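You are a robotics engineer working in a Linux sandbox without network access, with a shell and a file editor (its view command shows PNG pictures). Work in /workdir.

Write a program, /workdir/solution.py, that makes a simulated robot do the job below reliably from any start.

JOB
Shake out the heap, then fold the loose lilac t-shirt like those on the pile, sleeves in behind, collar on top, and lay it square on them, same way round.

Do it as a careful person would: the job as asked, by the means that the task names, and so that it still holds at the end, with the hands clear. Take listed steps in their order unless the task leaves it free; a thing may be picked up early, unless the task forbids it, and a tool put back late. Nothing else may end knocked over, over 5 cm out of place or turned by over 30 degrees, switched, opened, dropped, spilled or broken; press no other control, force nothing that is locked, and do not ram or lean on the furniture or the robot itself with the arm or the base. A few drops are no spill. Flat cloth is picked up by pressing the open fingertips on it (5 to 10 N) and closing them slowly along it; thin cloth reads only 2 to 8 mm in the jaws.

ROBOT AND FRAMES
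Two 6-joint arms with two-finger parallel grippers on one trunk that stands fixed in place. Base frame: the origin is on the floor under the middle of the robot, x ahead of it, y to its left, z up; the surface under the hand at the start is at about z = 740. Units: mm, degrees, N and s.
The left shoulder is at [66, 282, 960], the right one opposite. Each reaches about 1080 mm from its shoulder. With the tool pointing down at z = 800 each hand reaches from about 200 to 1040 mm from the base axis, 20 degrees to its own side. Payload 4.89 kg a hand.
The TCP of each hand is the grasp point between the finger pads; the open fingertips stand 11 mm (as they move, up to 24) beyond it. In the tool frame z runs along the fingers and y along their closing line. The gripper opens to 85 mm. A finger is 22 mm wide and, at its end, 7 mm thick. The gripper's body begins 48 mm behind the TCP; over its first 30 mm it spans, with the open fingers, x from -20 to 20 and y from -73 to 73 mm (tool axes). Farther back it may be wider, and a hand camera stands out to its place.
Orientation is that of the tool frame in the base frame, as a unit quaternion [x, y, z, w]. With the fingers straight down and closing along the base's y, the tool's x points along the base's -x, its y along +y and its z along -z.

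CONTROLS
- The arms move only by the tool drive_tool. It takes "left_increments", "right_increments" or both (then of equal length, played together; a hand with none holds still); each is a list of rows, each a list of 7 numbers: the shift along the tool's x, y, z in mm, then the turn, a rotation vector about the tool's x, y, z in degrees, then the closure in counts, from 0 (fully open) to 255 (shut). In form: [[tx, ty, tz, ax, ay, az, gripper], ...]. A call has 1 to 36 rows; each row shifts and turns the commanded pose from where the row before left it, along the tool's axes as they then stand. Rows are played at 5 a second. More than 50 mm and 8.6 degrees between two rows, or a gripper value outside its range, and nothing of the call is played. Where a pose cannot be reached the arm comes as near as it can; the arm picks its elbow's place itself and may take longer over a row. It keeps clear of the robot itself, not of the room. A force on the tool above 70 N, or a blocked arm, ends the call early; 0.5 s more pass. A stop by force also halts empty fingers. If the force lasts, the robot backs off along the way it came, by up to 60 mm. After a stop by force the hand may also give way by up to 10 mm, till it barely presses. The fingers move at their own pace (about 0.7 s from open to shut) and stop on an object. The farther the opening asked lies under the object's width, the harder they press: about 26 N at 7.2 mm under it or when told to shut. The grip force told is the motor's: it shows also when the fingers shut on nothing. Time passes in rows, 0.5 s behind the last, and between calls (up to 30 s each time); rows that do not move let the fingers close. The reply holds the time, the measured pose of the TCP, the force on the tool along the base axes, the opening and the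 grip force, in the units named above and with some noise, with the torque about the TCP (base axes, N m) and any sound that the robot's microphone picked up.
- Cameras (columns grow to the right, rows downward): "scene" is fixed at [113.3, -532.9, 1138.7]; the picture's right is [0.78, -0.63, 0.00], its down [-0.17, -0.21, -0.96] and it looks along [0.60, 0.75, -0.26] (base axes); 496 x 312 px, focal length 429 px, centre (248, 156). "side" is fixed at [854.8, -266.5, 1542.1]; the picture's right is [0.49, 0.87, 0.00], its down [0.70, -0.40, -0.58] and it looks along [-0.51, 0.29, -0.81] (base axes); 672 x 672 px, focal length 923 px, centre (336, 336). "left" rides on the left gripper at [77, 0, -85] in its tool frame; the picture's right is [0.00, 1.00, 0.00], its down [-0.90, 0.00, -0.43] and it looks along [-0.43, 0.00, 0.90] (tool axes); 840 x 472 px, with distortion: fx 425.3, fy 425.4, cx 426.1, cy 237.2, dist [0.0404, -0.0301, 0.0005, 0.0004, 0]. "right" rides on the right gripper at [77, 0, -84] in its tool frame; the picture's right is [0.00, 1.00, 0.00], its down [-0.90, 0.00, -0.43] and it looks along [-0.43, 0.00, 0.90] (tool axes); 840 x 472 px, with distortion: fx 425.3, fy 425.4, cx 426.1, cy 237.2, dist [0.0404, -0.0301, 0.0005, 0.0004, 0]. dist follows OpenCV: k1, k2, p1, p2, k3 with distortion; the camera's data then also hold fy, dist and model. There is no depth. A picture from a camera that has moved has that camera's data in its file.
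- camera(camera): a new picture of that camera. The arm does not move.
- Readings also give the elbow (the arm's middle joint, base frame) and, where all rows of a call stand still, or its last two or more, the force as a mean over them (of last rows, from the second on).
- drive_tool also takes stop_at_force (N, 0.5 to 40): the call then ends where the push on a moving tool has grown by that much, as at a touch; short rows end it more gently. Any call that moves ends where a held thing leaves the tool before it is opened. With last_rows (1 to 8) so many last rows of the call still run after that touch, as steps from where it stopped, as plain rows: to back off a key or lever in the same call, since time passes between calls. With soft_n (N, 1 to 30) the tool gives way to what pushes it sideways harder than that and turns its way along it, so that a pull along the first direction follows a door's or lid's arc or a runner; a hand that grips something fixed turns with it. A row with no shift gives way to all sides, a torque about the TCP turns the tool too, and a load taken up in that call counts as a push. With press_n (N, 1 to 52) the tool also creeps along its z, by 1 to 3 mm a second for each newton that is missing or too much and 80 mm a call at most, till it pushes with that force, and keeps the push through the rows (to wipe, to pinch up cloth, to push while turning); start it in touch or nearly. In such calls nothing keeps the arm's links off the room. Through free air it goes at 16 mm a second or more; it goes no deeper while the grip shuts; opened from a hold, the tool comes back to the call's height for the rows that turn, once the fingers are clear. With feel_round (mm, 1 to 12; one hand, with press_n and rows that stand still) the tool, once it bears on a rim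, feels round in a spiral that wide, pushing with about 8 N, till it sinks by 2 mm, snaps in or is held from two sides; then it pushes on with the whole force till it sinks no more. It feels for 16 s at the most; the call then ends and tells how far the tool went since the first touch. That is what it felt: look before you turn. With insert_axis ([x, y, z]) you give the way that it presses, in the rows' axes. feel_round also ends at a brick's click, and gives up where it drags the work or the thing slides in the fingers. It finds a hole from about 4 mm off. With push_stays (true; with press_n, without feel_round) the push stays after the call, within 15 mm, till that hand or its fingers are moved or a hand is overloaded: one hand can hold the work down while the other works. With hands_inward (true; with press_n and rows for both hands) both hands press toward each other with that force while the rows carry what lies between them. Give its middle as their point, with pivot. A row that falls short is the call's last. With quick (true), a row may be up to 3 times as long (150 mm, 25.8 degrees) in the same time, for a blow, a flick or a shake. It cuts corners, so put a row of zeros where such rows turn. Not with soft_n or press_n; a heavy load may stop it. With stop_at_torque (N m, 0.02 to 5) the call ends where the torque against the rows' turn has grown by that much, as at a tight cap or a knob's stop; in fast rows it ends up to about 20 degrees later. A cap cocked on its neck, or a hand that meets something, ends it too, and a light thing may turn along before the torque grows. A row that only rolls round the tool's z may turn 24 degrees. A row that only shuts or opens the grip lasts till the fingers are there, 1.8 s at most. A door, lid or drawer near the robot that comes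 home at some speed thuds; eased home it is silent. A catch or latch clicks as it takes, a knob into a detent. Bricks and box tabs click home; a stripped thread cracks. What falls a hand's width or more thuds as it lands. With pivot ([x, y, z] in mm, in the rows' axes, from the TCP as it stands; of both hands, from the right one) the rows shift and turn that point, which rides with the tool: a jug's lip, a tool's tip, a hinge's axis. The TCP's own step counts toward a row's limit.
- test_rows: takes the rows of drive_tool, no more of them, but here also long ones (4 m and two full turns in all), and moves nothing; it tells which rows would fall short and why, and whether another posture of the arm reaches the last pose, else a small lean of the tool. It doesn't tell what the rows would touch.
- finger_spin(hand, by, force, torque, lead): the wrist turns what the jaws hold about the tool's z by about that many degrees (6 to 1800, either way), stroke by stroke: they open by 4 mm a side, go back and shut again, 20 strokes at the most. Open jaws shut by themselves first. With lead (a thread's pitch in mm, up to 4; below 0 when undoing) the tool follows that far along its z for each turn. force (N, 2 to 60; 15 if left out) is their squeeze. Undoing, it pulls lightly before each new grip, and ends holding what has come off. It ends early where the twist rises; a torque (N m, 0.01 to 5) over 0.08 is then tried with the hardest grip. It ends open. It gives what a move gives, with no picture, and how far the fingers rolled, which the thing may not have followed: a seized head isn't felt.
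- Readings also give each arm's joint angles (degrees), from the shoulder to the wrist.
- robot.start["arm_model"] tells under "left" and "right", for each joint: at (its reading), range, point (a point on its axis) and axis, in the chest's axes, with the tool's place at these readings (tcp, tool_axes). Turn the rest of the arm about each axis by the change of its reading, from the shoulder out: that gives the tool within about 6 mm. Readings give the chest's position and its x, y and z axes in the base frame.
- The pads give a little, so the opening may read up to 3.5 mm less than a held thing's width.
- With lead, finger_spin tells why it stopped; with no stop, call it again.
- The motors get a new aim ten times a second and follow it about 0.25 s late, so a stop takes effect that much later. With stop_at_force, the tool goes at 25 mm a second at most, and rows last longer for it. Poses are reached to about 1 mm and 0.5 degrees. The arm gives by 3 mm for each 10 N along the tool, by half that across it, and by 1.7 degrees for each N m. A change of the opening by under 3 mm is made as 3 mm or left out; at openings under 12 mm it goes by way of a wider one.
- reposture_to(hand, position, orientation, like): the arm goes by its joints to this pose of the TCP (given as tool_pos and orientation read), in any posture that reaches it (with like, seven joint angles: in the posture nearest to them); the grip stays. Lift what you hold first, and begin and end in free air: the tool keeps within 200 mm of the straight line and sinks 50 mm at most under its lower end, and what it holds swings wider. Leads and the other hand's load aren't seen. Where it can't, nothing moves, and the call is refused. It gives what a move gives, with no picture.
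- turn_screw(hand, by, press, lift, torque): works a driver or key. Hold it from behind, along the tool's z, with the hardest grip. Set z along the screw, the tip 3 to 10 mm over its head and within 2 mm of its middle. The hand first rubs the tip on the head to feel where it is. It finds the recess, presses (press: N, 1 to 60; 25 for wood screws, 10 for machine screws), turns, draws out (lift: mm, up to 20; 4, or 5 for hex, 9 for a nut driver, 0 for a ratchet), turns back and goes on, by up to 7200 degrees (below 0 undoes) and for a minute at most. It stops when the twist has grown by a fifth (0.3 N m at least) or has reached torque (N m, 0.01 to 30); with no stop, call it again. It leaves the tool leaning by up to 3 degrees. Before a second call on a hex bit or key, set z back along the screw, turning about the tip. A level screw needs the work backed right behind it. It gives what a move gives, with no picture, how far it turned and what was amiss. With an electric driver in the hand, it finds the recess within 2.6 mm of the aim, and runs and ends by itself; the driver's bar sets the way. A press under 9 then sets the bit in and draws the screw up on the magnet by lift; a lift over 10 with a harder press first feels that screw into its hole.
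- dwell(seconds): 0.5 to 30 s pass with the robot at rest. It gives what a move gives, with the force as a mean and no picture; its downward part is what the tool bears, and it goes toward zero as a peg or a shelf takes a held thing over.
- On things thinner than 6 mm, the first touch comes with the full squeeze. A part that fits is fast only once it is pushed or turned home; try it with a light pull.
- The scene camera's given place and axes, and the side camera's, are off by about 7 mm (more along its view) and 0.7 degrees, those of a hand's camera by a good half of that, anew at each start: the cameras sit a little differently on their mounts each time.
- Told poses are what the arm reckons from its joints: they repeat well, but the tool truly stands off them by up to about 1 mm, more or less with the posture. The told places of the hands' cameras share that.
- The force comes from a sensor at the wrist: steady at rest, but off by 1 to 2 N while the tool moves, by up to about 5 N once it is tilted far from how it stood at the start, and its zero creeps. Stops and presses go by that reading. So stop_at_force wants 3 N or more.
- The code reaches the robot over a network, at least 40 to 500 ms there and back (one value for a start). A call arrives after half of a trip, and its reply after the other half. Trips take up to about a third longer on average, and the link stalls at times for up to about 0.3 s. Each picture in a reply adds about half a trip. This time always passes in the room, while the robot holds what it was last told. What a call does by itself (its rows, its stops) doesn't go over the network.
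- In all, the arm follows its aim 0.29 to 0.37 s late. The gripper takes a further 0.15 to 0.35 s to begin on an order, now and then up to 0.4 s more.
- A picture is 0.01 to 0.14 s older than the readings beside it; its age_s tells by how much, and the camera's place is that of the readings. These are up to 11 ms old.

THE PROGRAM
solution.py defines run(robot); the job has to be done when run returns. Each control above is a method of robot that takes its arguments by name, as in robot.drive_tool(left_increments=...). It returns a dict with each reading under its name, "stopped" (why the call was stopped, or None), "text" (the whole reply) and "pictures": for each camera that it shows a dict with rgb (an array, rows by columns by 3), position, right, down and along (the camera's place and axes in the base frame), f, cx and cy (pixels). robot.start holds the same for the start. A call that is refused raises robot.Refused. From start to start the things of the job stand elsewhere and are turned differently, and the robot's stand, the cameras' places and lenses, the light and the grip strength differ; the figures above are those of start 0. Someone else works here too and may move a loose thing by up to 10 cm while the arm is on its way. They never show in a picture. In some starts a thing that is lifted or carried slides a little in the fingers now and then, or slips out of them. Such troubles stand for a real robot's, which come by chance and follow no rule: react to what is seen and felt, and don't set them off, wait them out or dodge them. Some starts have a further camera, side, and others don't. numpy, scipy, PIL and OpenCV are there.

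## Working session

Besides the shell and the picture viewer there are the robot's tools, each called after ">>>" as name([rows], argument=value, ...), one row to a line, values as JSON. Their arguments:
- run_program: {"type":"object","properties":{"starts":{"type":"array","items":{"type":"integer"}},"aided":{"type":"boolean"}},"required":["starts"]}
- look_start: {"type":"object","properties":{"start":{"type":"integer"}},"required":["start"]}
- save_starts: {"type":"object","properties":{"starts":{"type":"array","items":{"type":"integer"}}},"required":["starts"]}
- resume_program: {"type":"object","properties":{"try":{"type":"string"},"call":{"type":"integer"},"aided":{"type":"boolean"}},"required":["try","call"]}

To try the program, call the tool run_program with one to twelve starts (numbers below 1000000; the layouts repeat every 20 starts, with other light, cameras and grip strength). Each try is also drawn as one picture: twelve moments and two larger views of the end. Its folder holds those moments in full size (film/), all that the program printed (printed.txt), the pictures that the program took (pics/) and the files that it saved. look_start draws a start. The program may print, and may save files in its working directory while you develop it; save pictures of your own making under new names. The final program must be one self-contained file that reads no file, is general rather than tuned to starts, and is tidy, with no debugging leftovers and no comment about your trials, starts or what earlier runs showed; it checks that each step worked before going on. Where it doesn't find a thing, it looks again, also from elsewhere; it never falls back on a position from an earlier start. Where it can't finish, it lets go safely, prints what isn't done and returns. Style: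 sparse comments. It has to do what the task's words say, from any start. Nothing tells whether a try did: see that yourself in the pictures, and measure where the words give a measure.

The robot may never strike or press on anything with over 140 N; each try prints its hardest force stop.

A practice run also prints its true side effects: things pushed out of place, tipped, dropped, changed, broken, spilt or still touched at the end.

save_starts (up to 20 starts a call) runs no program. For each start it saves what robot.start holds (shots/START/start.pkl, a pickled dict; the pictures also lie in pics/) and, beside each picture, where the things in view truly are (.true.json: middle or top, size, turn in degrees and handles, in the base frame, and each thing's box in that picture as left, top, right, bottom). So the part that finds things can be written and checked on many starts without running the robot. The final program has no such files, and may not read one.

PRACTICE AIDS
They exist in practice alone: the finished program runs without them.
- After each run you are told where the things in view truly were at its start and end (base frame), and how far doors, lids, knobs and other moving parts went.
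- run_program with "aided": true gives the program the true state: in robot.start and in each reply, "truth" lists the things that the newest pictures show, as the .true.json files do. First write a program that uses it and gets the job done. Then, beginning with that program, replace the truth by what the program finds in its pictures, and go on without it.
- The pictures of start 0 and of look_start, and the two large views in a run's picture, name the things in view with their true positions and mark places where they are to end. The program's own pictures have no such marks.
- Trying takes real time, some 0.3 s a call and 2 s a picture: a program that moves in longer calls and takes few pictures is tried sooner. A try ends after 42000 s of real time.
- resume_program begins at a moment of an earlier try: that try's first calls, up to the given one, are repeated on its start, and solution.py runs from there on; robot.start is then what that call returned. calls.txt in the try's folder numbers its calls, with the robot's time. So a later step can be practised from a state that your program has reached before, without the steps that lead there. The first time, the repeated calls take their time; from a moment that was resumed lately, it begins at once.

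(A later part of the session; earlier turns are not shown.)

```bash
cd /workdir/dev; cat b_vision.py
```

```text
RES = 2.0
CORNER = np.array([100.0, -900.0])
GRID = np.stack(np.meshgrid(np.arange(CORNER[0], 1250, RES), np.arange(CORNER[1], 900, RES), indexing="ij"), -1)
LILAC = np.array([0.10, 0.24])  # log(R/G) and log(B/G) of the cloth, less those of the table
RIB_PERIOD = 12.9

Table = namedtuple("Table", "near far right")
Pile = namedtuple("Pile", "frame length width")
Corner = namedtuple("Corner", "tip inward angle")


def project(pic, points):
    d = points - pic["position"]
    z = np.maximum(d @ pic["along"], 1e-3)
    x, y = np.clip(d @ pic["right"] / z, -9, 9), np.clip(d @ pic["down"] / z, -9, 9)
    k1, k2, p1, p2, k3 = pic.get("dist", np.zeros(5))
    r2 = np.minimum(x * x + y * y, 1.7)
    s = 1 + r2 * (k1 + r2 * (k2 + r2 * k3))
    x, y = x * s + 2 * p1 * x * y + p2 * (r2 + 2 * x * x), y * s + p1 * (r2 + 2 * y * y) + 2 * p2 * x * y
    return np.stack([pic["f"] * x + pic["cx"], pic.get("fy", pic["f"]) * y + pic["cy"]], -1)


def blur(image, mm):
    return cv2.GaussianBlur(image.astype(np.float32), (0, 0), mm / RES)


def disc(mm):
    n = 2 * int(round(mm / RES)) + 1
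    return cv2.getStructuringElement(cv2.MORPH_ELLIPSE, (n, n))


def grown(mask, mm):
    return (cv2.dilate if mm > 0 else cv2.erode)(mask.astype(np.uint8), disc(abs(mm))) > 0


def sample(image, points):
    ij = ((np.asarray(points) - CORNER) / RES).astype(np.float32)
    flat = ij.reshape(-1, ij.shape[-2], 2)
    return cv2.remap(image.astype(np.float32), flat[..., 1], flat[..., 0], cv2.INTER_LINEAR).reshape(ij.shape[:-1])


def patches(mask, least=4000):
    """The connected parts of a mask that cover so many square mm, the largest first."""
    n, labels, stats, _ = cv2.connectedComponentsWithStats(mask.astype(np.uint8))
    order = 1 + np.argsort(-stats[1:, cv2.CC_STAT_AREA])
    return [labels == i for i in order if stats[i, cv2.CC_STAT_AREA] * RES ** 2 >= least]


class View:
    """A hand camera's picture, mapped onto a level plane above the table."""

    def __init__(self, pic, height, white=None):
        uv = project(pic, np.dstack([GRID, np.full(GRID.shape[:2], TABLE + height)])).astype(np.float32)
        pixels_per_cell = RES * pic["f"] / (pic["position"][2] - TABLE)
        rgb = cv2.GaussianBlur(pic["rgb"].astype(np.float32), (0, 0), max(0.3, 0.4 * pixels_per_cell))
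        log = np.log(cv2.remap(rgb, uv[..., 0], uv[..., 1], cv2.INTER_LINEAR) + 4)
        self.shade = log.mean(-1)
        tint = blur(log[..., [0, 2]] - log[..., [1]], 2)
        middle = (np.abs(GRID - [680, 100]) < [260, 520]).all(-1) & (self.shade > 3)
        level = np.percentile(self.shade[middle], 80) if middle.any() else 5.0
        if white is None:
            bright = tint[middle & (self.shade > level - 0.15)]
            white = np.median(bright[bright @ LILAC < np.percentile(bright @ LILAC, 10) + 0.4 * LILAC @ LILAC], 0)
        self.pic, self.white = pic, white
        tint -= white
        self.seen = ~grown(self.shade < level - 1.3, 4)
        lilac = (tint @ LILAC > 0.5 * LILAC @ LILAC) & (tint[..., 0] > -0.02) & (self.shade > level - 1.7)
        self.lilac = grown(grown(lilac, -3), 3)
        self.bare = (norm(tint) < 0.12) & (self.shade > level - 0.6)
        inner = grown(self.lilac, -4).astype(np.float32)
        self.detail = inner * (blur(self.shade, 1.2) - blur(self.shade * inner, 7) / (blur(inner, 7) + 1e-6))

    def ribs(self, centre, radius=30):
        """Heading of the knit's ribs, which run from hem to collar, and their contrast."""
        near = (norm(GRID - centre) < radius) & (self.detail != 0)
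        if near.sum() < 60:
            return 0.0, 0.0
        angles = np.arange(0, 180, 4)
        phase = GRID[near] @ toward(angles + 90) * 2 * np.pi / RIB_PERIOD
        wave = 2 * np.abs(np.clip(self.detail[near], -0.04, 0.04) @ np.exp(1j * phase)) / near.sum()
        return angles[wave.argmax()], wave.max()


def find_table(view):
    top = view.bare | view.lilac
    band = (GRID[0, :, 1] > -380) & (GRID[0, :, 1] < 100)
    rows = GRID[top[:, band].mean(1) > 0.4, 0, 0]
    if len(rows) < 200:
        return None
    band = (GRID[:, 0, 0] > rows[0] + 100) & (GRID[:, 0, 0] < rows[0] + 400)
    columns = GRID[0, top[band].mean(0) > 0.6, 1]
    return Table(rows[0], rows[-1], columns[0])


def extents(points, step=6.0):
    """For strips across the first coordinate: its value and the least and greatest second coordinate."""
    index = ((points[:, 0] - points[:, 0].min()) // step).astype(int)
    low, high = np.full(index.max() + 1, np.inf), np.full(index.max() + 1, -np.inf)
    np.minimum.at(low, index, points[:, 1])
    np.maximum.at(high, index, points[:, 1])
    kept = np.isfinite(low)
    return (points[:, 0].min() + step * (np.nonzero(kept)[0] + 0.5)), low[kept] - RES / 2, high[kept] + RES / 2


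def line_through(x, y):
    """Slope and offset of a line that a few stray points do not bend."""
    i, j = np.triu_indices(len(x), max(1, len(x) // 3))
    slope = np.median((y[j] - y[i]) / (x[j] - x[i]))
    return slope, np.median(y - slope * x)


def centre_line(points, frame, start, end):
    """The frame, moved onto the middle of the cloth's two side edges between start and end."""
    for _ in range(2):
        ahead, low, high = extents(frame.local(points))
        part = (ahead > start) & (ahead < end)
        if part.sum() < 8:
            raise Setback("the shirt is not where it was laid")
        slope, offset = line_through(ahead[part], (low + high)[part] / 2)
        frame = Frame(frame.point(0, offset), frame.angle + np.degrees(np.arctan(slope)))
    return frame


def find_pile(view):
    """The neat oblong among the lilac patches; its frame stands mid-way along its near edge."""
    found = []
    for patch in patches(view.lilac, 60000):
        points = GRID[patch]
        centre, sides, angle = cv2.minAreaRect(points.astype(np.float32))
        frame = Frame(centre, wrap(angle + 90 * (sides[1] > sides[0]), 180))
        if patch.sum() * RES ** 2 < 0.84 * sides[0] * sides[1] or not 1.15 < max(sides) / min(sides) < 1.55:
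            continue
        frame = centre_line(points, frame, -0.42 * max(sides), 0.3 * max(sides))
        local = frame.local(points)
        ahead, low, high = extents(local)
        width = np.median(high - low)
        across, near, far = extents(local[:, ::-1])
        start = np.median(near[np.abs(across) < 0.4 * width])
        found.append(Pile(Frame(frame.point(start), frame.angle), np.percentile(far, 95) - start, width))
    return max(found, key=lambda pile: pile.frame.origin[1], default=None)


def footprint(pile, margin):
    local = pile.frame.local(GRID) - [pile.length / 2, 0]
    return (np.abs(local) < np.array([pile.length, pile.width]) / 2 + margin).all(-1)


def outline(mask):
    """Points every 2 mm round the mask, counter-clockwise."""
    contours = cv2.findContours((blur(mask, 2) > 0.5).astype(np.uint8), cv2.RETR_EXTERNAL, cv2.CHAIN_APPROX_NONE)[0]
    points = CORNER + RES * max(contours, key=len)[:, 0, ::-1]
    if cv2.contourArea(points.astype(np.float32), True) < 0:
        points = points[::-1]
    points = sum(np.roll(points, k, 0) for k in (-2, -1, 0, 1, 2)) / 5
    way = np.concatenate([[0], np.cumsum(norm(np.diff(points, axis=0)))])
    return np.stack([np.interp(np.arange(0, way[-1], 2), way, points[:, k]) for k in (0, 1)], -1)


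def find_corners(mask):
    """The tips of the mask's outline."""
    points = outline(mask)
    before, after = np.roll(points, 20, 0) - points, np.roll(points, -20, 0) - points
    angles = np.degrees(np.arctan2(after[:, 0] * before[:, 1] - after[:, 1] * before[:, 0],
                                   (after * before).sum(1))) % 360
    return [Corner(points[i], unit(unit(before[i]) + unit(after[i])), angles[i]) for i in np.nonzero(angles < 140)[0]
            if angles[i] == angles[np.arange(i - 18, i + 19) % len(points)].min()]


def into_cloth(mask, place):
    """The way from a place at the cloth's edge toward the bulk of it nearby."""
    near = GRID[mask & (norm(GRID - place) < 70)]
    return unit(near.mean(0) - place) if len(near) else np.zeros(2)


def hem_between(view, mask, start, end):
    """Whether a straight edge as long as the hem runs across the ribs from start to end, the cloth to its left."""
    way = unit(end - start)
    line = np.linspace(start + 50 * way, end - 50 * way, 20)
    inside, outside = (sample(mask, line + side * left_of(way)) > 0.5 for side in (32, -24))
    if not 380 < norm(end - start) < 530 or not inside.all() or outside.any():
        return False
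    return abs(wrap(view.ribs(line.mean(0) + 70 * left_of(way), 50)[0] - heading(way), 180)) > 62


def shift_between(view, mask, place):
    """How far the cloth round place lies in this view from where the mask has it."""
    i, j = ((place - CORNER) / RES).astype(int)
    half, search = 45, 55
    pad = half + search
    window = np.pad(view.seen * (2.0 * view.lilac - 1), pad)[i + search:i + pad + half, j + search:j + pad + half]
    before = np.pad(2.0 * mask - 1, pad, constant_values=-1)[i:i + 2 * pad, j:j + 2 * pad]
    if np.abs(window).mean() < 0.2:
        return np.zeros(2)
    fit = cv2.matchTemplate(before.astype(np.float32), window.astype(np.float32), cv2.TM_CCORR) / np.abs(window).sum()
    shifts = RES * (search - np.stack(np.indices(fit.shape), -1))
    return shifts.reshape(-1, 2)[np.argmax(fit - 0.002 * norm(shifts))]


def neckline(view, frame):
    """Contrast of the front's deep collar band at the frame's origin, which is at the collar; it points to the hem."""
    turn = np.radians(np.linspace(-62, 62, 42))
    shade = blur(view.shade, 1.5)
    shifts = np.stack(np.meshgrid(np.arange(-24, 25, 3), np.arange(-30, 31, 4)), -1).reshape(-1, 1, 2)
    best = -np.inf
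    for half_width in (70, 80, 90):
        for lean in (-12, 0, 12):
            axes = Frame(frame.origin, frame.angle + lean).axes
            rings = [sample(shade, frame.origin + (shifts + np.stack(
                [10 + (88 + d) * np.cos(turn), (half_width + d) * np.sin(turn)], -1)) @ axes)
                for d in (-15, -10, -5, 6, 11, 16)]
            step = (np.mean(rings[3:], 0) - np.mean(rings[:3], 0)).reshape(-1, 7, 6).mean(-1)
            best = max(best, np.sort(step, axis=1)[:, 1].max())
    return best
```

```bash
cd /workdir/dev; cat c_job.py
```

```text
SHIRT_LENGTH, HEM_WIDTH = 680.0, 476.0
PILE_HEIGHT, SIDE_TABLE = 40.0, 20.0
LEAN_ACROSS = 32.0


class Moved(Exception):
    """The shirt no longer lies where it was seen."""


class Job:
    longer, grip_opening, grip_inset, grip_kind, final_sweep, first_tip = 6, 85, 40, "end", 0, 0
    flip_sweep = 30

    def __init__(self, robot):
        self.robot, self.arms = robot, Arms(robot)
        self.white = {}
        self.table = self.pile = self.view = self.shirt = self.low_cloth = None
        self.laid, self.middle, self.may_shift = None, -80.0, 30

    def note(self, *words):
        pass

    # Looking

    def look(self, hand, height=4):
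        view = View(self.robot.camera(camera=hand)["pictures"][hand], height, self.white.get(hand))
        self.white[hand] = view.white
        return view

    def loose_cloth(self, view):
        on_table = (GRID[..., 0] > self.table.near - 25) & ~footprint(self.pile, 16)
        found = patches(view.lilac & on_table)
        if not found:
            raise Setback("the shirt is not in view")
        return found[0]

    def overlook(self, x, left_y, right_y, height=580):
        arms = self.arms
        arms.lean = {h: -90 for h in HANDS}
        clear = {h: at(arms.pos(h), max(arms.pos(h)[2] - TABLE, 130)) for h in HANDS}
        self.move({**clear, "stiff": True},
                  {h: dict(pos=at((x, y), height), yaw=0, opening=WIDE) for h, y in zip(HANDS, (left_y, right_y))},
                  step=110)

    def find_places(self):
        for x, left_y, right_y, height in ((350, 380, -150, 580), (450, 520, -250, 560), (350, 250, -300, 640)):
            self.overlook(x, left_y, right_y, height)
            self.pile = self.pile or find_pile(self.look("left", 30))
            self.table = self.table or find_table(self.look("right", 0))
            if self.pile and self.table:
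                return True
        return False

    def survey(self, height=4):
        """Looks down on the pile with the left camera and on the shirt with the right one."""
        self.overlook(self.table.near + 100, max(self.pile.frame.point(180)[1], self.middle + 400), self.middle)
        aside = self.look("left", 30)
        pile = find_pile(aside)
        if pile and abs(pile.width - self.pile.width) < 15 and abs(pile.length - self.pile.length) < 20:
            if norm(pile.frame.origin - self.pile.frame.origin) < 160:
                self.pile = pile
        self.view = self.look("right", height)
        self.table = self.table._replace(far=max(self.table.far, (find_table(self.view) or self.table).far))
        self.shirt = self.loose_cloth(self.view)
        aside = View(aside.pic, height, aside.white)
        self.low_cloth = self.shirt & (aside.lilac | ~aside.seen)
        self.note("survey")
        return GRID[self.shirt]

    def pile_edge(self):
        return GRID[footprint(self.pile, 0)][:, 1].min()

    def ground(self, place):
        ahead, left = self.pile.frame.local(place)
        if -25 < ahead < self.pile.length + 25 and abs(left) < self.pile.width / 2 + 25:
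            return PILE_HEIGHT
        return SIDE_TABLE if place[1] < self.table.right + 35 else 0.0

    # Handling

    def move(self, *legs, step=90.0):
        held = [h for h in HANDS if self.arms.holds(h)]
        for _ in range(3):
            legs = self.arms.go(*legs, step=step)
            if not all(self.arms.holds(h) for h in held):
                raise Setback("the shirt slipped out of the fingers")
            if not legs:
                return
            step = min(step, 48.0)
        raise Setback("an arm could not make its move")

    def hover(self, spots, opening, thickness):
        """Brings the open hands over their spots; a hand that leans across goes in low, under the other arm."""
        first, then = {}, {}
        for h, (place, yaw) in spots.items():
            across = self.arms.lean[h] > 0
            if across or abs(best_tilt(h, at(place, self.ground(place)))[0]) > 12:
                yaw = arm_plane(h, place)[0]
            elif abs(place[1] - self.table.right) < 45:
                yaw = -90 * SIDE[h]
            elif place[0] > self.table.far - 130:
                yaw = np.clip(wrap(yaw), -90, 90)
            first[h] = dict(pos=at(place, self.ground(place) + thickness + 125), yaw=yaw, opening=opening)
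            if across:
                then[h] = at(place, 65)
                first[h]["pos"] = at(place + [0, 300 * SIDE[h]], 110)
        self.move(first, *[then] * bool(then), step=110)

    def press_and_close(self, places, opening, thickness, force):
        arms = self.arms
        free = {h: arms.force(h)[2] for h in places}
        touch = {h: self.ground(p) + thickness + 11 * norm(arms.rot(h).apply([0, 0, 1])[:2])
                 - np.interp(opening, [40, 52, 64, 85], [1, 3, 6, 13]) for h, p in places.items()}
        self.move(*[{h: at(p, touch[h] + above) for h, p in places.items()} for above in (45, 12, 0)], step=48)
        for rows in (4, 6, 9, 9):
            arms.still(places, [opening] * rows, press_n=force)
            self.note("pressed", free)
            if all(arms.force(h)[2] - free[h] > force / 2 for h in places):
                break
        arms.still(places, [o for o in (70, 55) if o < opening - 5] + [SHUT], press_n=force)
        if any(arms.now[h + "_finger_gap"] > 22 for h in places):
            arms.still(places, [SHUT], press_n=force)
        self.note("pinched")

    def pinch(self, spots, opening=AJAR, thickness=4, force=6, check=True):
        """Spots map a hand to a place and a yaw; the fingers close square to that yaw."""
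        places = {h: np.array(spots[h][0], float) for h in spots}
        self.hover(spots, opening, thickness)
        for h in spots if check else ():
            shift = shift_between(self.look(h, self.ground(places[h]) + thickness), self.view.lilac, places[h])
            self.note("shift", h, shift)
            if norm(shift) > self.may_shift:
                raise Moved()
            places[h] += shift
        self.may_shift = 30
        for _ in range(3):
            self.press_and_close(places, opening, thickness, force)
            places = {h: p + 14 * into_cloth(self.view.lilac, p) for h, p in places.items() if not self.arms.holds(h)}
            if not places:
                return
            self.move({h: dict(pos=self.arms.pos(h) + [0, 0, 50], opening=opening) for h in places}, {"rows": 2})
        raise Setback("the fingers caught no cloth")

    def let_go(self, hands=HANDS, opening=AJAR, sweep=None):
        """Opens the hands; sweep gives the ways along which they then brush the pinched cloth flat."""
        self.arms.still(hands, [opening])
        if sweep:
            self.move({**{h: self.arms.pos(h) + np.append(way, 0) for h, way in sweep.items()}, "stiff": True}, step=20)

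    def tip_spot(self, hand, tip, inward, yaw=None, inset=20):
        """A pinch across a tip of the cloth, with the hand turned as little as may be from yaw."""
        yaw = arm_plane(hand, tip)[0] if yaw is None else yaw
        return tip + inset * inward, yaw + wrap(heading(inward) - yaw, 180)

    def tauten(self, frame, height, width, most, limit=1.8):
        """Draws the hands apart until the cloth pulls back; returns how far they then stand apart."""
        def pull():
            return (self.arms.force("right") - self.arms.force("left"))[:2] @ frame.axes[1] / 2

        slack = pull()
        while width < most and pull() - slack < limit:
            width = min(most, width + 32)
            self.move({**frame.pair(0, width, height), "stiff": True}, {"rows": 2})
            self.note("taut", width, pull() - slack)
        return width

    def shake(self, depth, times, place):
        top = {h: want["pos"] for h, want in place.items()}
        low = {h: p - [0, 0, depth] for h, p in top.items()}
        self.move({**top, "stiff": True}, *[{**low, "stiff": True}, {}, {**top, "stiff": True}, {}] * times, step=145)

    # Shaking out

    def loose_end(self):
        """The tip that stands out farthest from the heap within the right hand's reach, and the way into the cloth."""
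        points = GRID[(patches(self.low_cloth) or [self.shirt])[0]]
        handy = points[(points[:, 0] > self.table.near + 20) & (points[:, 0] < self.table.far - 60)
                       & (np.abs(norm(points - arm_base("right")) - 640) < 340)]
        if not len(handy):
            handy = points
        tip = handy[np.argmax(norm(handy - points.mean(0)) * (1 - 2 * self.first_tip * (handy[:, 1] < points[:, 1].mean() + 20)))]
        self.note("tip", tip)
        return tip, into_cloth(self.shirt, tip)

    def shake_and_trail(self):
        """Shakes the shirt from the right hand and trails it on the table; returns its free tip and its length."""
        x = self.table.near + 280
        start = self.arms.pos("right")
        self.move({"right": start + [0, 0, 120], "left": dict(pos=at((x - 150, 520), 450), yaw=0, opening=WIDE)},
                  {"right": dict(pos=at((x - 20, -60), 450), yaw=30)}, {"right": at((x - 20, -60), 950)})
        self.shake(140, 3, {"right": dict(pos=self.arms.pos("right"))})
        end = at((x, -540), 310)
        self.move({"right": at((x, -10), 850)}, {"rows": 2}, {"right": end, "left": at((x - 130, -40), 440)}, step=62)
        self.view = self.look("left")
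        cloth = self.loose_cloth(self.view)
        points = GRID[cloth]
        if (points[:, 1] > end[1] + 40).any():
            points = points[points[:, 1] > end[1] + 40]
        reach = norm(points - end[:2])
        tip = points[reach > reach.max() - 6].mean(0)
        self.note("trail", tip, reach.max() + 290)
        return tip, into_cloth(cloth, tip), reach.max() + 290

    def shake_out(self):
        """Shakes the shirt by one end, takes its lowest tip in the other hand and lays it out between the two."""
        self.pinch({"right": self.tip_spot("right", *self.loose_end(), inset=24)}, 56, thickness=12, force=8, check=False)
        for last in (False, False, True):
            tip, inward, length = self.shake_and_trail()
            if length > 690 or (last and length > 520):
                break
            self.move({"right": at((self.arms.pos("right")[0], -700), 130), "left": at((self.table.near + 130, 420), 450)})
            self.let_go(["right"])
            if last:
                self.middle = -400.0
                raise Setback("the shirt stays tangled")
            self.move({"right": self.arms.pos("right") + [0, 0, 80]})
            self.pinch({"right": self.tip_spot("right", tip, inward)}, 52, thickness=8, force=8, check=False)
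        self.pinch({"left": self.tip_spot("left", tip, inward, -90)}, force=8, check=False)
        self.lay_near(self.hold_up(min(length - 90, 690), 790))

    def hold_up(self, width, most, height=770):
        """Lifts the shirt between both hands, draws it taut and shakes it; returns the taut width."""
        left, right = (self.arms.pos(h) for h in HANDS)
        start, span = frame_between(left, right), norm(left - right)
        goal = Frame((self.table.near + 300, -70), 0)
        between = [Frame(start.origin + t * (goal.origin - start.origin), (1 - t) * start.angle)
                   .pair(0, min(span + t * (width - span), width), 150 + (height - 150) * t) for t in (0.3, 0.6, 1.0)]
        self.move({"left": left + [0, 0, 90], "right": right + [0, 0, 90], "stiff": True}, *between, {"rows": 3})
        width = self.tauten(goal, height, width, most) - 26
        self.shake(110, 2, goal.pair(0, width, height))
        return width

    def lay_near(self, width):
        """Lays the hanging shirt down, drawing it toward the robot, its corners clear of the pile and the side table's step."""
        ys = np.arange(-330.0, -20, 10)
        cost = 3 * np.maximum(ys + width / 2 + 60 - self.pile_edge(), 0) - 0.05 * ys
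        cost += sum(4 * np.maximum(60 - np.abs(ys - out - self.table.right), 0) for out in (width / 2, HEM_WIDTH / 2))
        self.middle = ys[cost.argmin()]
        frame = Frame((max(self.table.near + 70, 355), self.middle), 0)
        far = 550
        while any(best_tilt(h, want["pos"])[1] < 8 for h, want in frame.pair(far, width, 590).items()):
            far -= 20
        self.move(frame.pair(far, width, 600), {"rows": 2}, frame.pair(far / 2, width, 310), frame.pair(0, width, 36), step=62)
        self.laid = [self.arms.pos(h)[:2] for h in HANDS]
        self.let_go()

    def for_hands(self, a, b, crosswise=False):
        """Two corners in the order of the hands that can take them, or None."""
        orders = sorted([(a, b), (b, a)], key=lambda pair: pair[0].tip[0] if crosswise else -arms_apart(pair[0].tip, pair[1].tip))
        for pair in orders:
            reach = min(best_tilt(h, at(c.tip + 20 * c.inward, 0))[1] for h, c in zip(HANDS, pair))
            if arms_apart(pair[0].tip, pair[1].tip) > 170 and reach > 3:
                return pair
        return None

    def corners(self):
        return [c for c in find_corners(self.shirt) if self.table.near + 12 < c.tip[0] < self.table.far - 25]

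    def corner_at(self, place):
        near = [c for c in self.corners() if norm(c.tip - place) < 90]
        return min(near, key=lambda c: norm(c.tip - place) + c.angle / 2, default=None)

    def hem_corners(self):
        corners = [c for c in self.corners() if c.angle < 122]
        pairs = [(a, b) for a in corners for b in corners
                 if a is not b and a.angle + b.angle < 222 and hem_between(self.view, self.shirt, a.tip, b.tip)]
        self.note("corners", self.corners(), len(pairs))
        return min(pairs, key=lambda pair: abs(norm(pair[0].tip - pair[1].tip) - HEM_WIDTH), default=None)

    def spread_corners(self):
        """The tip that hung lowest in the last hold, and the end of that hold that lies farther from it."""
        line = frame_between(*self.laid)
        lowest = max(self.corners(), key=lambda c: line.local(c.tip)[0] - c.angle / 2, default=None)
        if lowest is None or line.local(lowest.tip)[0] < 230:
            return None
        end = self.corner_at(max(self.laid, key=lambda p: norm(p - lowest.tip)))
        return end and (lowest, end)

    def take(self, pair, square):
        """Pinches two corners; returns how far they lie apart."""
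        across = frame_between(pair[0].tip, pair[1].tip).angle
        spots = {h: self.tip_spot(h, c.tip, c.inward, across - 90 * SIDE[h]) for h, c in zip(HANDS, pair)}
        if square:
            spots = {h: (spots[h][0], across - 90 * SIDE[h]) for h in HANDS}
        self.pinch(spots, force=7)
        self.laid = None
        return norm(pair[0].tip - pair[1].tip)

    def open_out(self):
        """Works the shirt open until it lies face down, its collar toward the robot; returns what lying() tells."""
        face_up, relaid = False, 0
        self.survey()
        for _ in range(9):
            hem = self.hem_corners()
            hem = hem and self.for_hands(*hem)
            spread = self.laid and self.spread_corners()
< truncated lines 297-328 >
...30, self.pile_edge() - 335)), 0)
        while any(best_tilt(h, want["pos"])[1] < 8 for h, want in frame.pair(SHIRT_LENGTH, width, 25).items()):
            frame = Frame(frame.point(-6, 3), 0)
        self.note("hem hold", width)
        self.move({**frame.pair(-28, width, SHIRT_LENGTH + 60), "rows": 7}, {"rows": 3},
                  *[frame.pair(ahead, width, height) for ahead, height in (
                      (-28, SHIRT_LENGTH - 60), (SHIRT_LENGTH - 210, 130), (SHIRT_LENGTH - 80, 45), (SHIRT_LENGTH + 8, 18))],
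                  step=58)
        self.middle = frame.origin[1]
        self.let_go(opening=34)
        return frame

    def turn_round(self, width):
        """Lays the hem down crosswise, so that each hand can take the other's corner."""
        x, y = self.table.near + 290, min(90, self.pile_edge() - 100)
        self.move({**{h: self.arms.pos(h) + [-60, 0, 90] for h in HANDS}, "stiff": True},
                  *[Frame((x, side), angle).pair(0, width, height) for side, angle, height in (
                      (-100, 0, 640), (-130, -30, 680), (-160, -60, 620), (-200, -90, 520), (-200, -90, 330))], step=80)
        self.move(*[Frame((x, side), -90).pair(0, width, height) for side, height in ((-150, 190), (y - 110, 45), (y, 18))], step=60)
        self.laid, self.middle = [self.arms.pos(h)[:2] for h in HANDS], y - 130
        self.let_go(opening=34)

    # Folding

    def lying(self, frame):
        """Looks at the shirt laid along frame: its middle line from the collar, its length and its side edges."""
        points = self.survey()
        hem = np.percentile(frame.local(points)[:, 0], 99.5)
        frame = centre_line(points, frame, hem - 370, hem - 40)
        local = frame.local(points)
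        start, hem = np.percentile(local[np.abs(local[:, 1]) < 110, 0], [0.1, 99.5])
        frame = Frame(frame.point(start), frame.angle)
        return frame, hem - start, extents(frame.local(points))

    def out_at(self, edges, side, ahead):
        return np.interp(ahead, edges[0], edges[2] if side == "left" else -edges[1])

    def arcs(self, frame, creases):
        """Legs that take each hand over its crease (mm from the middle line) and as far beyond it."""
        ways = {}
        for h, crease in creases.items():
            ahead, left = frame.local(self.arms.pos(h))
            radius = max(abs(left) - crease - 18, 16)
            ways[h] = [at(frame.point(ahead, left - np.sign(left) * radius * (1 - np.cos(t))),
                          14 + (4 + 0.65 * radius) * np.sin(t)) for t in np.radians([30, 60, 90, 120, 150, 180])]
        return [{h: way[i] for h, way in ways.items()} for i in range(6)]

    def fold_side(self, frame, length, edges, side, creases):
        """Folds one side onto the back: that side's hand takes the hem, the other leans across to the shoulder."""
        other, hem = HANDS[side == "left"], length - 24
        while best_tilt(side, at(frame.point(hem, SIDE[side] * 50), 20))[1] < 8:
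            hem -= 8
        self.arms.lean[other] = LEAN_ACROSS
        self.pinch({h: (frame.point(ahead, SIDE[side] * (self.out_at(edges, side, ahead) - 14)), frame.angle)
                    for h, ahead in ((side, hem), (other, 110))}, 42, force=5)
        self.move(*self.arcs(frame, {other: creases[0], side: creases[1]}), step=48)
        self.let_go(opening=34, sweep=self.flip_sweep and {side: -self.flip_sweep * SIDE[side] * frame.axes[1]})

    def turn_in(self, frame, side, ahead, out, edge):
        """Lays a tip that stands out beyond the strip's edge onto the back."""
        opening = np.clip(out - edge + 10, 24, 46)
        self.pinch({side: (frame.point(ahead, SIDE[side] * (out + 8 - opening / 2)), frame.angle)}, opening, force=5)
        self.move(*[{side: leg[side] + [0, 0, 14]} for leg in self.arcs(frame, {side: edge - 34})], step=48)
        self.let_go([side], 30)

    def fold_sides(self, frame, length, edges):
        """Folds both sides and sleeves onto the back; returns the middle line of the strip."""
        half, ends = self.pile.width / 2 + 5, np.array([110, length - 24])
        self.fold_side(frame, length, edges, "left", (half + 10, half - 3))
        before, edges = edges, extents(frame.local(self.survey(6)))
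        body = np.linspace(length - 350, length - 60, 20)
        drift = np.median(self.out_at(before, "right", body) - self.out_at(edges, "right", body))
        first = np.polyval(line_through(edges[0][12:-8], edges[2][12:-8]), ends) - drift
        self.note("half", drift, first, edges[2][::10].round(), edges[1][::10].round())
        if np.abs(first - half).max() > 35:
            raise Setback("the first side did not fold over")
        self.fold_side(frame, length, edges, "right", half - drift + 0.6 * (half - first) + 4)
        for last in (False, False, True):
            points = self.survey(8)
            frame = centre_line(points, frame, 60, length - 60)
            edges = extents(frame.local(points))
            along = np.arange(50, length - 20, 6)
            outs = {h: self.out_at(edges, h, along) for h in HANDS}
            beyond = {h: out - np.polyval(line_through(along, out), along) for h, out in outs.items()}
            side = max(HANDS, key=lambda h: beyond[h].max())
            i = beyond[side].argmax()
            self.note("strip", side, along[i], beyond[side][i], edges[2][::10].round(), edges[1][::10].round())
            if beyond[side][i] < 14 or last:
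                break
            self.turn_in(frame, side, along[i], outs[side][i], outs[side][i] - beyond[side][i])
        if np.abs(np.percentile(outs["left"] + outs["right"], [10, 90]) - self.pile.width - 5).max() > 30:
            raise Setback("the strip is not as wide as the pile")
        return frame

    def shoulders(self, frame, sense):
        """For each hand, the place on the shoulder seam by its corner of the end that sense points to; and that end."""
        local = frame.local(GRID[self.shirt]) * [sense, 1]
        end = np.percentile(local[:, 0], 99.9)
        ahead, low, high = extents(local)
        part = (ahead > end - 110) & (ahead < end - 55)
        seams = {}
        for h, out in zip(HANDS, (np.median(high[part]) - 23, np.median(low[part]) + 23)):
            seams[h] = np.array([sense * np.percentile(local[np.abs(local[:, 1] - out) < 10, 0], 99.5), out])
        return seams, sense * end

    def fold_across(self, frame):
        """Lifts the shoulders and lays them on the hem, so that the front comes on top."""
        seams, collar = self.shoulders(frame, -1)
        local = frame.local(GRID[self.shirt])
        hem = np.median(extents(local[np.abs(local[:, 1]) < 120][:, ::-1])[2])
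        self.pinch({h: (frame.point(ahead + 14, left), frame.angle - 90 * SIDE[h]) for h, (ahead, left) in seams.items()},
                   48, thickness=7)
        held = {h: frame.local(self.arms.pos(h)) for h in HANDS}
        tab = np.mean([ahead for ahead, _ in held.values()]) - collar
        size = self.pile.length + self.longer
        top = size - tab

        def hands(ahead, height):
            """The hands turned over: the one that holds nearer to the collar now leads."""
            return {h: at(frame.point(ahead + collar + tab - a, left), height) for h, (a, left) in held.items()}

        start = collar + tab
        self.move(hands(start + 10, 70), hands(start + 40, 220), hands(start + 50, top + 50), step=50)
        local = frame.local(GRID[self.loose_cloth(self.look("left", 6))])
        drawn = np.median(extents(local[np.abs(local[:, 1]) < 100][:, ::-1])[2])
        end = drawn + 2 * size + 22 - (hem - collar) - tab
        self.note("across", hem - collar, tab, drawn, end)
        self.move(hands(end - top, top + 12), hands(end - 60, 85), hands(end, 26), step=50)
        self.let_go(opening=40, sweep=self.flip_sweep and {h: self.flip_sweep * frame.axes[0] for h in HANDS})
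        return Frame(frame.point(end - top), frame.angle)

    # Laying it on the pile

    def take_packet(self, frame, seams):
        """Pinches through all layers at the collar end; returns for each hand how far it holds from the fold, and its side."""
        for deeper in (0, 22):
            if self.grip_kind == "end":
                spots = {h: (frame.point(ahead - self.grip_inset - deeper, left), frame.angle - 90 * SIDE[h])
                         for h, (ahead, left) in seams.items()}
            else:
                spots = {h: (frame.point(ahead - self.grip_inset - deeper, left + 8 * SIDE[h]), frame.angle)
                         for h, (ahead, left) in seams.items()}
            self.pinch(spots, self.grip_opening, thickness=12, force=9, check=not deeper)
            held = {h: frame.local(self.arms.pos(h)) for h in HANDS}

            def hands(back, height):
                return {h: dict(pos=at(frame.point(ahead - back, left), height), yaw=self.arms.yaw[h]) for h, (ahead, left) in held.items()}

            self.move(hands(10, 50), hands(95, 130), step=45)
            holds, stayed = {}, False
            for h, (ahead, left) in held.items():
                view = self.look(h, 22)
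                local = frame.local(GRID[grown(view.lilac, -2) & ~footprint(self.pile, 30)])
                local = local[(np.abs(local[:, 1] - left + 8 * SIDE[h]) < 16) & (np.abs(local[:, 0] - 150) < 260), 0]
                if len(local) < 100:
                    raise Setback("the folded shirt is not in view")
                holds[h] = ahead - local.min() + 2, left
                stayed |= ((local > ahead - 50) & (local < ahead - 20)).sum() > 100
                self.note("lifted", h, ahead, left, local.min(), local.max(), ((local > ahead - 50) & (local < ahead - 20)).sum())
            self.note("scene")
            if not stayed:
                return holds
            self.move(hands(40, 70), hands(0, 22), step=45)
            self.let_go(opening=self.grip_opening)
            self.move(hands(0, 110))
        raise Setback("the hem did not come up with the shoulders")

    def onto_pile(self, frame):
        points = self.survey(18)
        frame = centre_line(points, frame, 50, 290)
        seams, collar = self.shoulders(frame, 1)
        local = frame.local(points)
        fold = np.median(extents(local[np.abs(local[:, 1]) < 120][:, ::-1])[1])
        size, edges = collar - fold, extents(local)
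        self.note("packet", size, fold, seams, edges[2][::8].round(), edges[1][::8].round(),
                  neckline(self.view, Frame(frame.point(collar), frame.angle + 180)))
        if abs(size - self.pile.length - 10) > 35:
            raise Setback("the folded shirt is not as long as the pile")
        holds = self.take_packet(frame, seams)
        hang = np.mean([ahead for ahead, _ in holds.values()])
        high = PILE_HEIGHT + hang

        def hands(base, ahead, height):
            return {h: dict(pos=at(base.point(ahead + a - hang, left), height),
                            yaw=base.angle - 90 * SIDE[h] * (self.grip_kind == "end")) for h, (a, left) in holds.items()}

        def places():
            """Where the fold is to lie, and where it is first laid so that the right hand can reach."""
            goal = Frame(self.pile.frame.point((self.pile.length - size) / 2), self.pile.frame.angle)
            diagonal, first = unit(goal.point(hang, 200) - goal.origin), goal
            while best_tilt("right", hands(first, hang, PILE_HEIGHT + 18)["right"]["pos"])[0] > 38:
                first = Frame(first.origin - 4 * diagonal, goal.angle)
            return goal, first

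        self.move(hands(frame, fold + hang * 0.4, hang * 0.8), hands(frame, fold + hang * 0.3, high + 50),
                  {**hands(places()[1], -22, high + 50), "rows": 15}, step=50)
        shift = shift_between(self.look("left", 30), footprint(self.pile, 0), self.pile.frame.point(self.pile.length - 25, self.pile.width / 2))
        self.note("hanging", holds, shift, norm(places()[0].origin - places()[1].origin))
        if norm(shift) > 22:
            self.pile = self.pile._replace(frame=Frame(self.pile.frame.origin + shift, self.pile.frame.angle))
        goal, first = places()
        self.move({**hands(first, -22, high + 8), "rows": 5}, hands(first, hang / 2 - 15, high - hang / 2 + 10),
                  hands(first, hang - 35, PILE_HEIGHT + 45), hands(first, hang, PILE_HEIGHT + 18), step=40)
        if norm(goal.origin - first.origin) > 8:
            self.let_go(["right"], self.grip_opening)
            self.move({"right": self.arms.pos("right") + [-50, -60, 90], "step": 60},
                      {"left": hands(goal, hang, PILE_HEIGHT + 18)["left"]}, step=20)
        self.let_go([h for h in HANDS if self.arms.holds(h)], self.grip_opening)
        self.note("scene")
        if self.final_sweep:
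            self.inspect()
            for _, left in holds.values():
                self.move({"left": dict(pos=at(goal.point(hang - 40, left * 0.9), 150), yaw=goal.angle - 90, opening=12)},
                          {"left": at(goal.point(hang - 40, left * 0.9), PILE_HEIGHT + self.final_sweep), "step": 48},
                          {"left": at(goal.point(size + 10, left * 0.9), PILE_HEIGHT + self.final_sweep - 8), "step": 25},
                          {"left": at(goal.point(size + 10, left * 0.9), 150)})

    def inspect(self):
        middle = self.pile.frame.point(self.pile.length / 2)
        self.overlook(middle[0] - 60, middle[1], -200, 400)
        self.view = self.look("left", 55)
        self.note("inspect")

    def attempt(self):
        self.onto_pile(self.fold_across(self.fold_sides(*self.open_out())))
        self.inspect()

    def put_down(self):
        """Lowers whatever is still held onto the free part of the table and opens both hands."""
        arms = self.arms
        held = [h for h in HANDS if arms.holds(h)]
        arms.lean, self.laid = {h: -90 for h in HANDS}, None
        if held:
            x, self.middle = self.table.near + 330, min(-80, self.pile_edge() - 300)
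            spread = min(norm(arms.pos("left") - arms.pos("right")) / 2, 150) * (len(held) - 1)
            free = {h: dict(pos=at((self.table.near + 130, 560 * SIDE[h]), 400), yaw=0) for h in HANDS if h not in held}
            arms.go({**{h: arms.pos(h) + [0, 0, 70] for h in HANDS}, "stiff": True},
                    {**free, **{h: at((x + 100, self.middle + SIDE[h] * spread), 560) for h in held}},
                    {h: at((x - 140, self.middle + SIDE[h] * spread), 70) for h in held}, step=70)
        arms.still(HANDS, [AJAR])


def run(robot):
    job = Job(robot)
    if not job.find_places():
        print("Not done: the pile or the table was not found.")
        return
    for _ in range(8):
        try:
            job.attempt()
            return
        except Moved:
            job.note("moved")
            job.may_shift = np.inf
        except Setback as setback:
            job.note("setback", setback)
            job.put_down()
    print("Not done")
```

```bash
cd /workdir/dev; sed -n 290,335p c_job.py; cat d_debug.py e_var.py; cat g1.py st.py go.py
```

```text
        """Works the shirt open until it lies face down, its collar toward the robot; returns what lying() tells."""
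        face_up, relaid = False, 0
        self.survey()
        for _ in range(9):
            hem = self.hem_corners()
            hem = hem and self.for_hands(*hem)
            spread = self.laid and self.spread_corners()
            spread = spread and self.for_hands(*spread)
            if hem and face_up:
                self.turn_round(min(self.take(hem, True), HEM_WIDTH) - 40)
                self.survey()
                hem = [self.corner_at(p) for p in self.laid]
                hem = all(hem) and self.for_hands(*hem, crosswise=True)
                spread = None
            face_up = False
            if hem:
                self.take(hem, True)
                width = self.hold_up(400, 790)
                if 395 < width < 505:
                    frame, length, edges = self.lying(self.lay_far(width))
                    contrast = neckline(self.view, frame)
                    sleeves = min(edges[2].max(), -edges[1].min())
                    self.note("flat", frame.origin, frame.angle, length, contrast, edges[2][::10].round(), edges[1][::10].round())
                    face_up = contrast > 0.06
                    if not face_up and length > 630 and (sleeves > 248 or relaid):
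                        return frame, length, edges
                    relaid += not face_up
                    continue
                self.lay_near(width)
            elif spread:
                self.lay_near(self.hold_up(max(self.take(spread, False) - 60, 400), 790))
            else:
                self.shake_out()
            self.survey()
        raise Setback("the shirt would not lie open")

    def lay_far(self, width):
        """Draws the shirt by its hem over the table's near edge until it lies stretched out, the hem within reach."""
        frame = Frame((self.table.near - 22, min(-30, self.pile_edge() - 335)), 0)
        while any(best_tilt(h, want["pos"])[1] < 8 for h, want in frame.pair(SHIRT_LENGTH, width, 25).items()):
            frame = Frame(frame.point(-6, 3), 0)
        self.note("hem hold", width)
        self.move({**frame.pair(-28, width, SHIRT_LENGTH + 60), "rows": 7}, {"rows": 3},
                  *[frame.pair(ahead, width, height) for ahead, height in (
                      (-28, SHIRT_LENGTH - 60), (SHIRT_LENGTH - 210, 130), (SHIRT_LENGTH - 80, 45), (SHIRT_LENGTH + 8, 18))],
                  step=58)
import time as _time
_t0 = _time.time()
_run = run


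class Quit(Exception):
    pass


def _fmt(x):
    if isinstance(x, Corner):
        return '(%d %d %d)' % (*x.tip, x.angle)
    if isinstance(x, dict):
        return '{' + ' '.join(k[0] + ':' + _fmt(v) for k, v in x.items()) + '}'
    if isinstance(x, (list, tuple)):
        return '[' + ' '.join(map(_fmt, x)) + ']'
    if isinstance(x, np.ndarray):
        return ' '.join(str(x.round(1)).split())
    return '%.3g' % x if isinstance(x, (float, np.floating)) else str(x)


class Spy:
    def __init__(self, robot):
        self.r, self.start, self.Refused, self.n, self.truth = robot, robot.start, robot.Refused, 0, robot.start.get('truth', [])

    def __getattr__(self, name):
        def call(**kw):
            self.n += 1
            try:
                got = getattr(self.r, name)(**kw)
            except self.Refused as e:
                print('   REFUSED', self.n, e, flush=True)
                raise
            if name == 'camera':
                self.truth = got.get('truth', [])
            if got.get('stopped'):
                print('   STOP', self.n, got['stopped'], flush=True)
            for line in got.get('text', '').split('\n'):
                if 'sound' in line or 'heard' in line:
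                    print('   SOUND', self.n, line)
            return got
        return call


def _note(self, *words):
    a = self.arms
    s = '%d t%.0f r%.0f ' % (self.robot.n, a.now['clock'], _time.time() - _t0) + ' '.join(map(_fmt, words))
    if words[0] in ('pressed', 'pinched', 'hanging', 'setback', 'across'):
        s += ' | ' + ' '.join('%s %s gap %.1f grip %.0f F %s' % (h[0], _fmt(a.pos(h).round()), a.now[h + '_finger_gap'], a.now[h + '_grasp_force'], _fmt(a.force(h))) for h in HANDS if a.opening[h] < 85 or a.pos(h)[2] < 900)
    if words[0] in ('survey', 'trail', 'face', 'inspect', 'hem hold'):
        for t in self.robot.truth:
            if t['name'].startswith('lilac'):
                s += ' | truth %s neck %s open %s top %s' % (np.array(t['own_corners']).astype(int).tolist(), t['neck'], t['lies_open'], t.get('top_z'))
                if words[0] == 'inspect':
                    s += ' corners %s centre %s' % (t['corners'], t['centre'])
    print(s, flush=True)
    if words[0] in ('hanging', 'scene') and SCENE:
        self.robot.camera(camera='scene')
    if words[0] in ('survey', 'setback') and (a.now['clock'] > CAP or _time.time() - _t0 > REAL_CAP):
        raise Quit()


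Job.note = _note
CAP, REAL_CAP, SCENE = 420, 6600, True


def run(robot):
    spy = Spy(robot)
    key = int(abs(robot.start['left_tool_pos'][0]) * 10 + abs(robot.start['right_tool_pos'][1]) * 10)
    for k, v in VARIANTS.get(key, {}).items():
        setattr(Job, k, v)
    print('key', key, VARIANTS.get(key))
    try:
        _run(spy)
    except Quit:
        print('QUIT')


VARIANTS = {}
VARIANTS = {10153: {'square_hem': True, 'cross': 'hem'}, 9270: {'cross': 'hem'}, 9085: {'cross': 'hem', 'overhang': 30}, 9015: {'square_hem': True, 'cross': 'sh'}, 8165: {'cross': 'sh', 'sweep': 35}, 8114: {'square_hem': True, 'cross': 'sh', 'overhang': 30}}
CAP, REAL_CAP = 400, 7000
import sys, os, time
sys.path.insert(0,'/workdir/dev')
import mock, numpy as np
from go import load
seed=int(sys.argv[1]); up=int(sys.argv[2])
out=f'/tmp/mock/'+os.environ.get('O','a'); t=time.time()
near=mock.NEAR[seed%20]
pc,pa=mock.pile_of(seed%20); y=min(-60,pc[1]-200-352); print('pile',pc,np.degrees(pa),y)
r=mock.Robot(seed,out,flat=((near+50,y),0,up)); os.chdir(out)
m=load('/workdir/dev/sol.py')
init=m.Job.__init__
def ini(self,robot):
    init(self,robot); self.let_go_at=[np.array([0,0.])]
m.Job.__init__=ini
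for a in sys.argv[3:]:
    k,v=a.split('='); setattr(m.Job,k,eval(v))
nt=m.Job.note; tops=[]
def note(self,*w):
    if w[0] in ('survey','inspect'): tops.append(r.top(None)[:,90:] if w[0]=='survey' else r.top(None)[:,:570])
    if w[0] not in ('pressed','pinched','taut','corners','survey'): nt(self,*w)
    if w[0]==os.environ.get('F'): r.fine=2
    if w[0]=='setback': raise m.Quit()
m.Job.note=note
m.run(r)
if os.environ.get('F'): r.sheet('/workdir/dev/m_%s.png'%os.environ['O'])
import cv2; cv2.imwrite('tops.png',np.hstack([cv2.resize(t,None,fx=.55,fy=.55,interpolation=cv2.INTER_AREA) for t in tops[1:]])[...,::-1]); r.top('end.png'); print('END',seed,'sim',round(r.t),'awake',round(r.awake),'real',round(time.time()-t),'warnings',len(r.warn))
import sys,cv2,numpy as np
ims=[cv2.imread(f'/tmp/mock/{k}/tops.png') for k in sys.argv[1:]]
W=max(i.shape[1] for i in ims)
cv2.imwrite('/workdir/dev/m.png',np.vstack([np.pad(i,((0,2),(0,W-i.shape[1]),(0,0))) for i in ims]))
import sys, importlib.util, time, os
sys.path.insert(0,'/workdir/dev')
import mock, numpy as np
def load(f):
    sp=importlib.util.spec_from_file_location('sol',f); m=importlib.util.module_from_spec(sp); sp.loader.exec_module(m); return m
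if __name__=='__main__':
    f=os.path.abspath(sys.argv[1])
    for seed in map(int,sys.argv[2:]):
        out=f'/tmp/mock/{seed}'; t=time.time(); r=mock.Robot(seed,out); os.chdir(out)
        load(f).run(r); r.top('end.png'); print('END',seed,'sim',round(r.t),'awake',round(r.awake),'real',round(time.time()-t),'warnings',len(r.warn))
```

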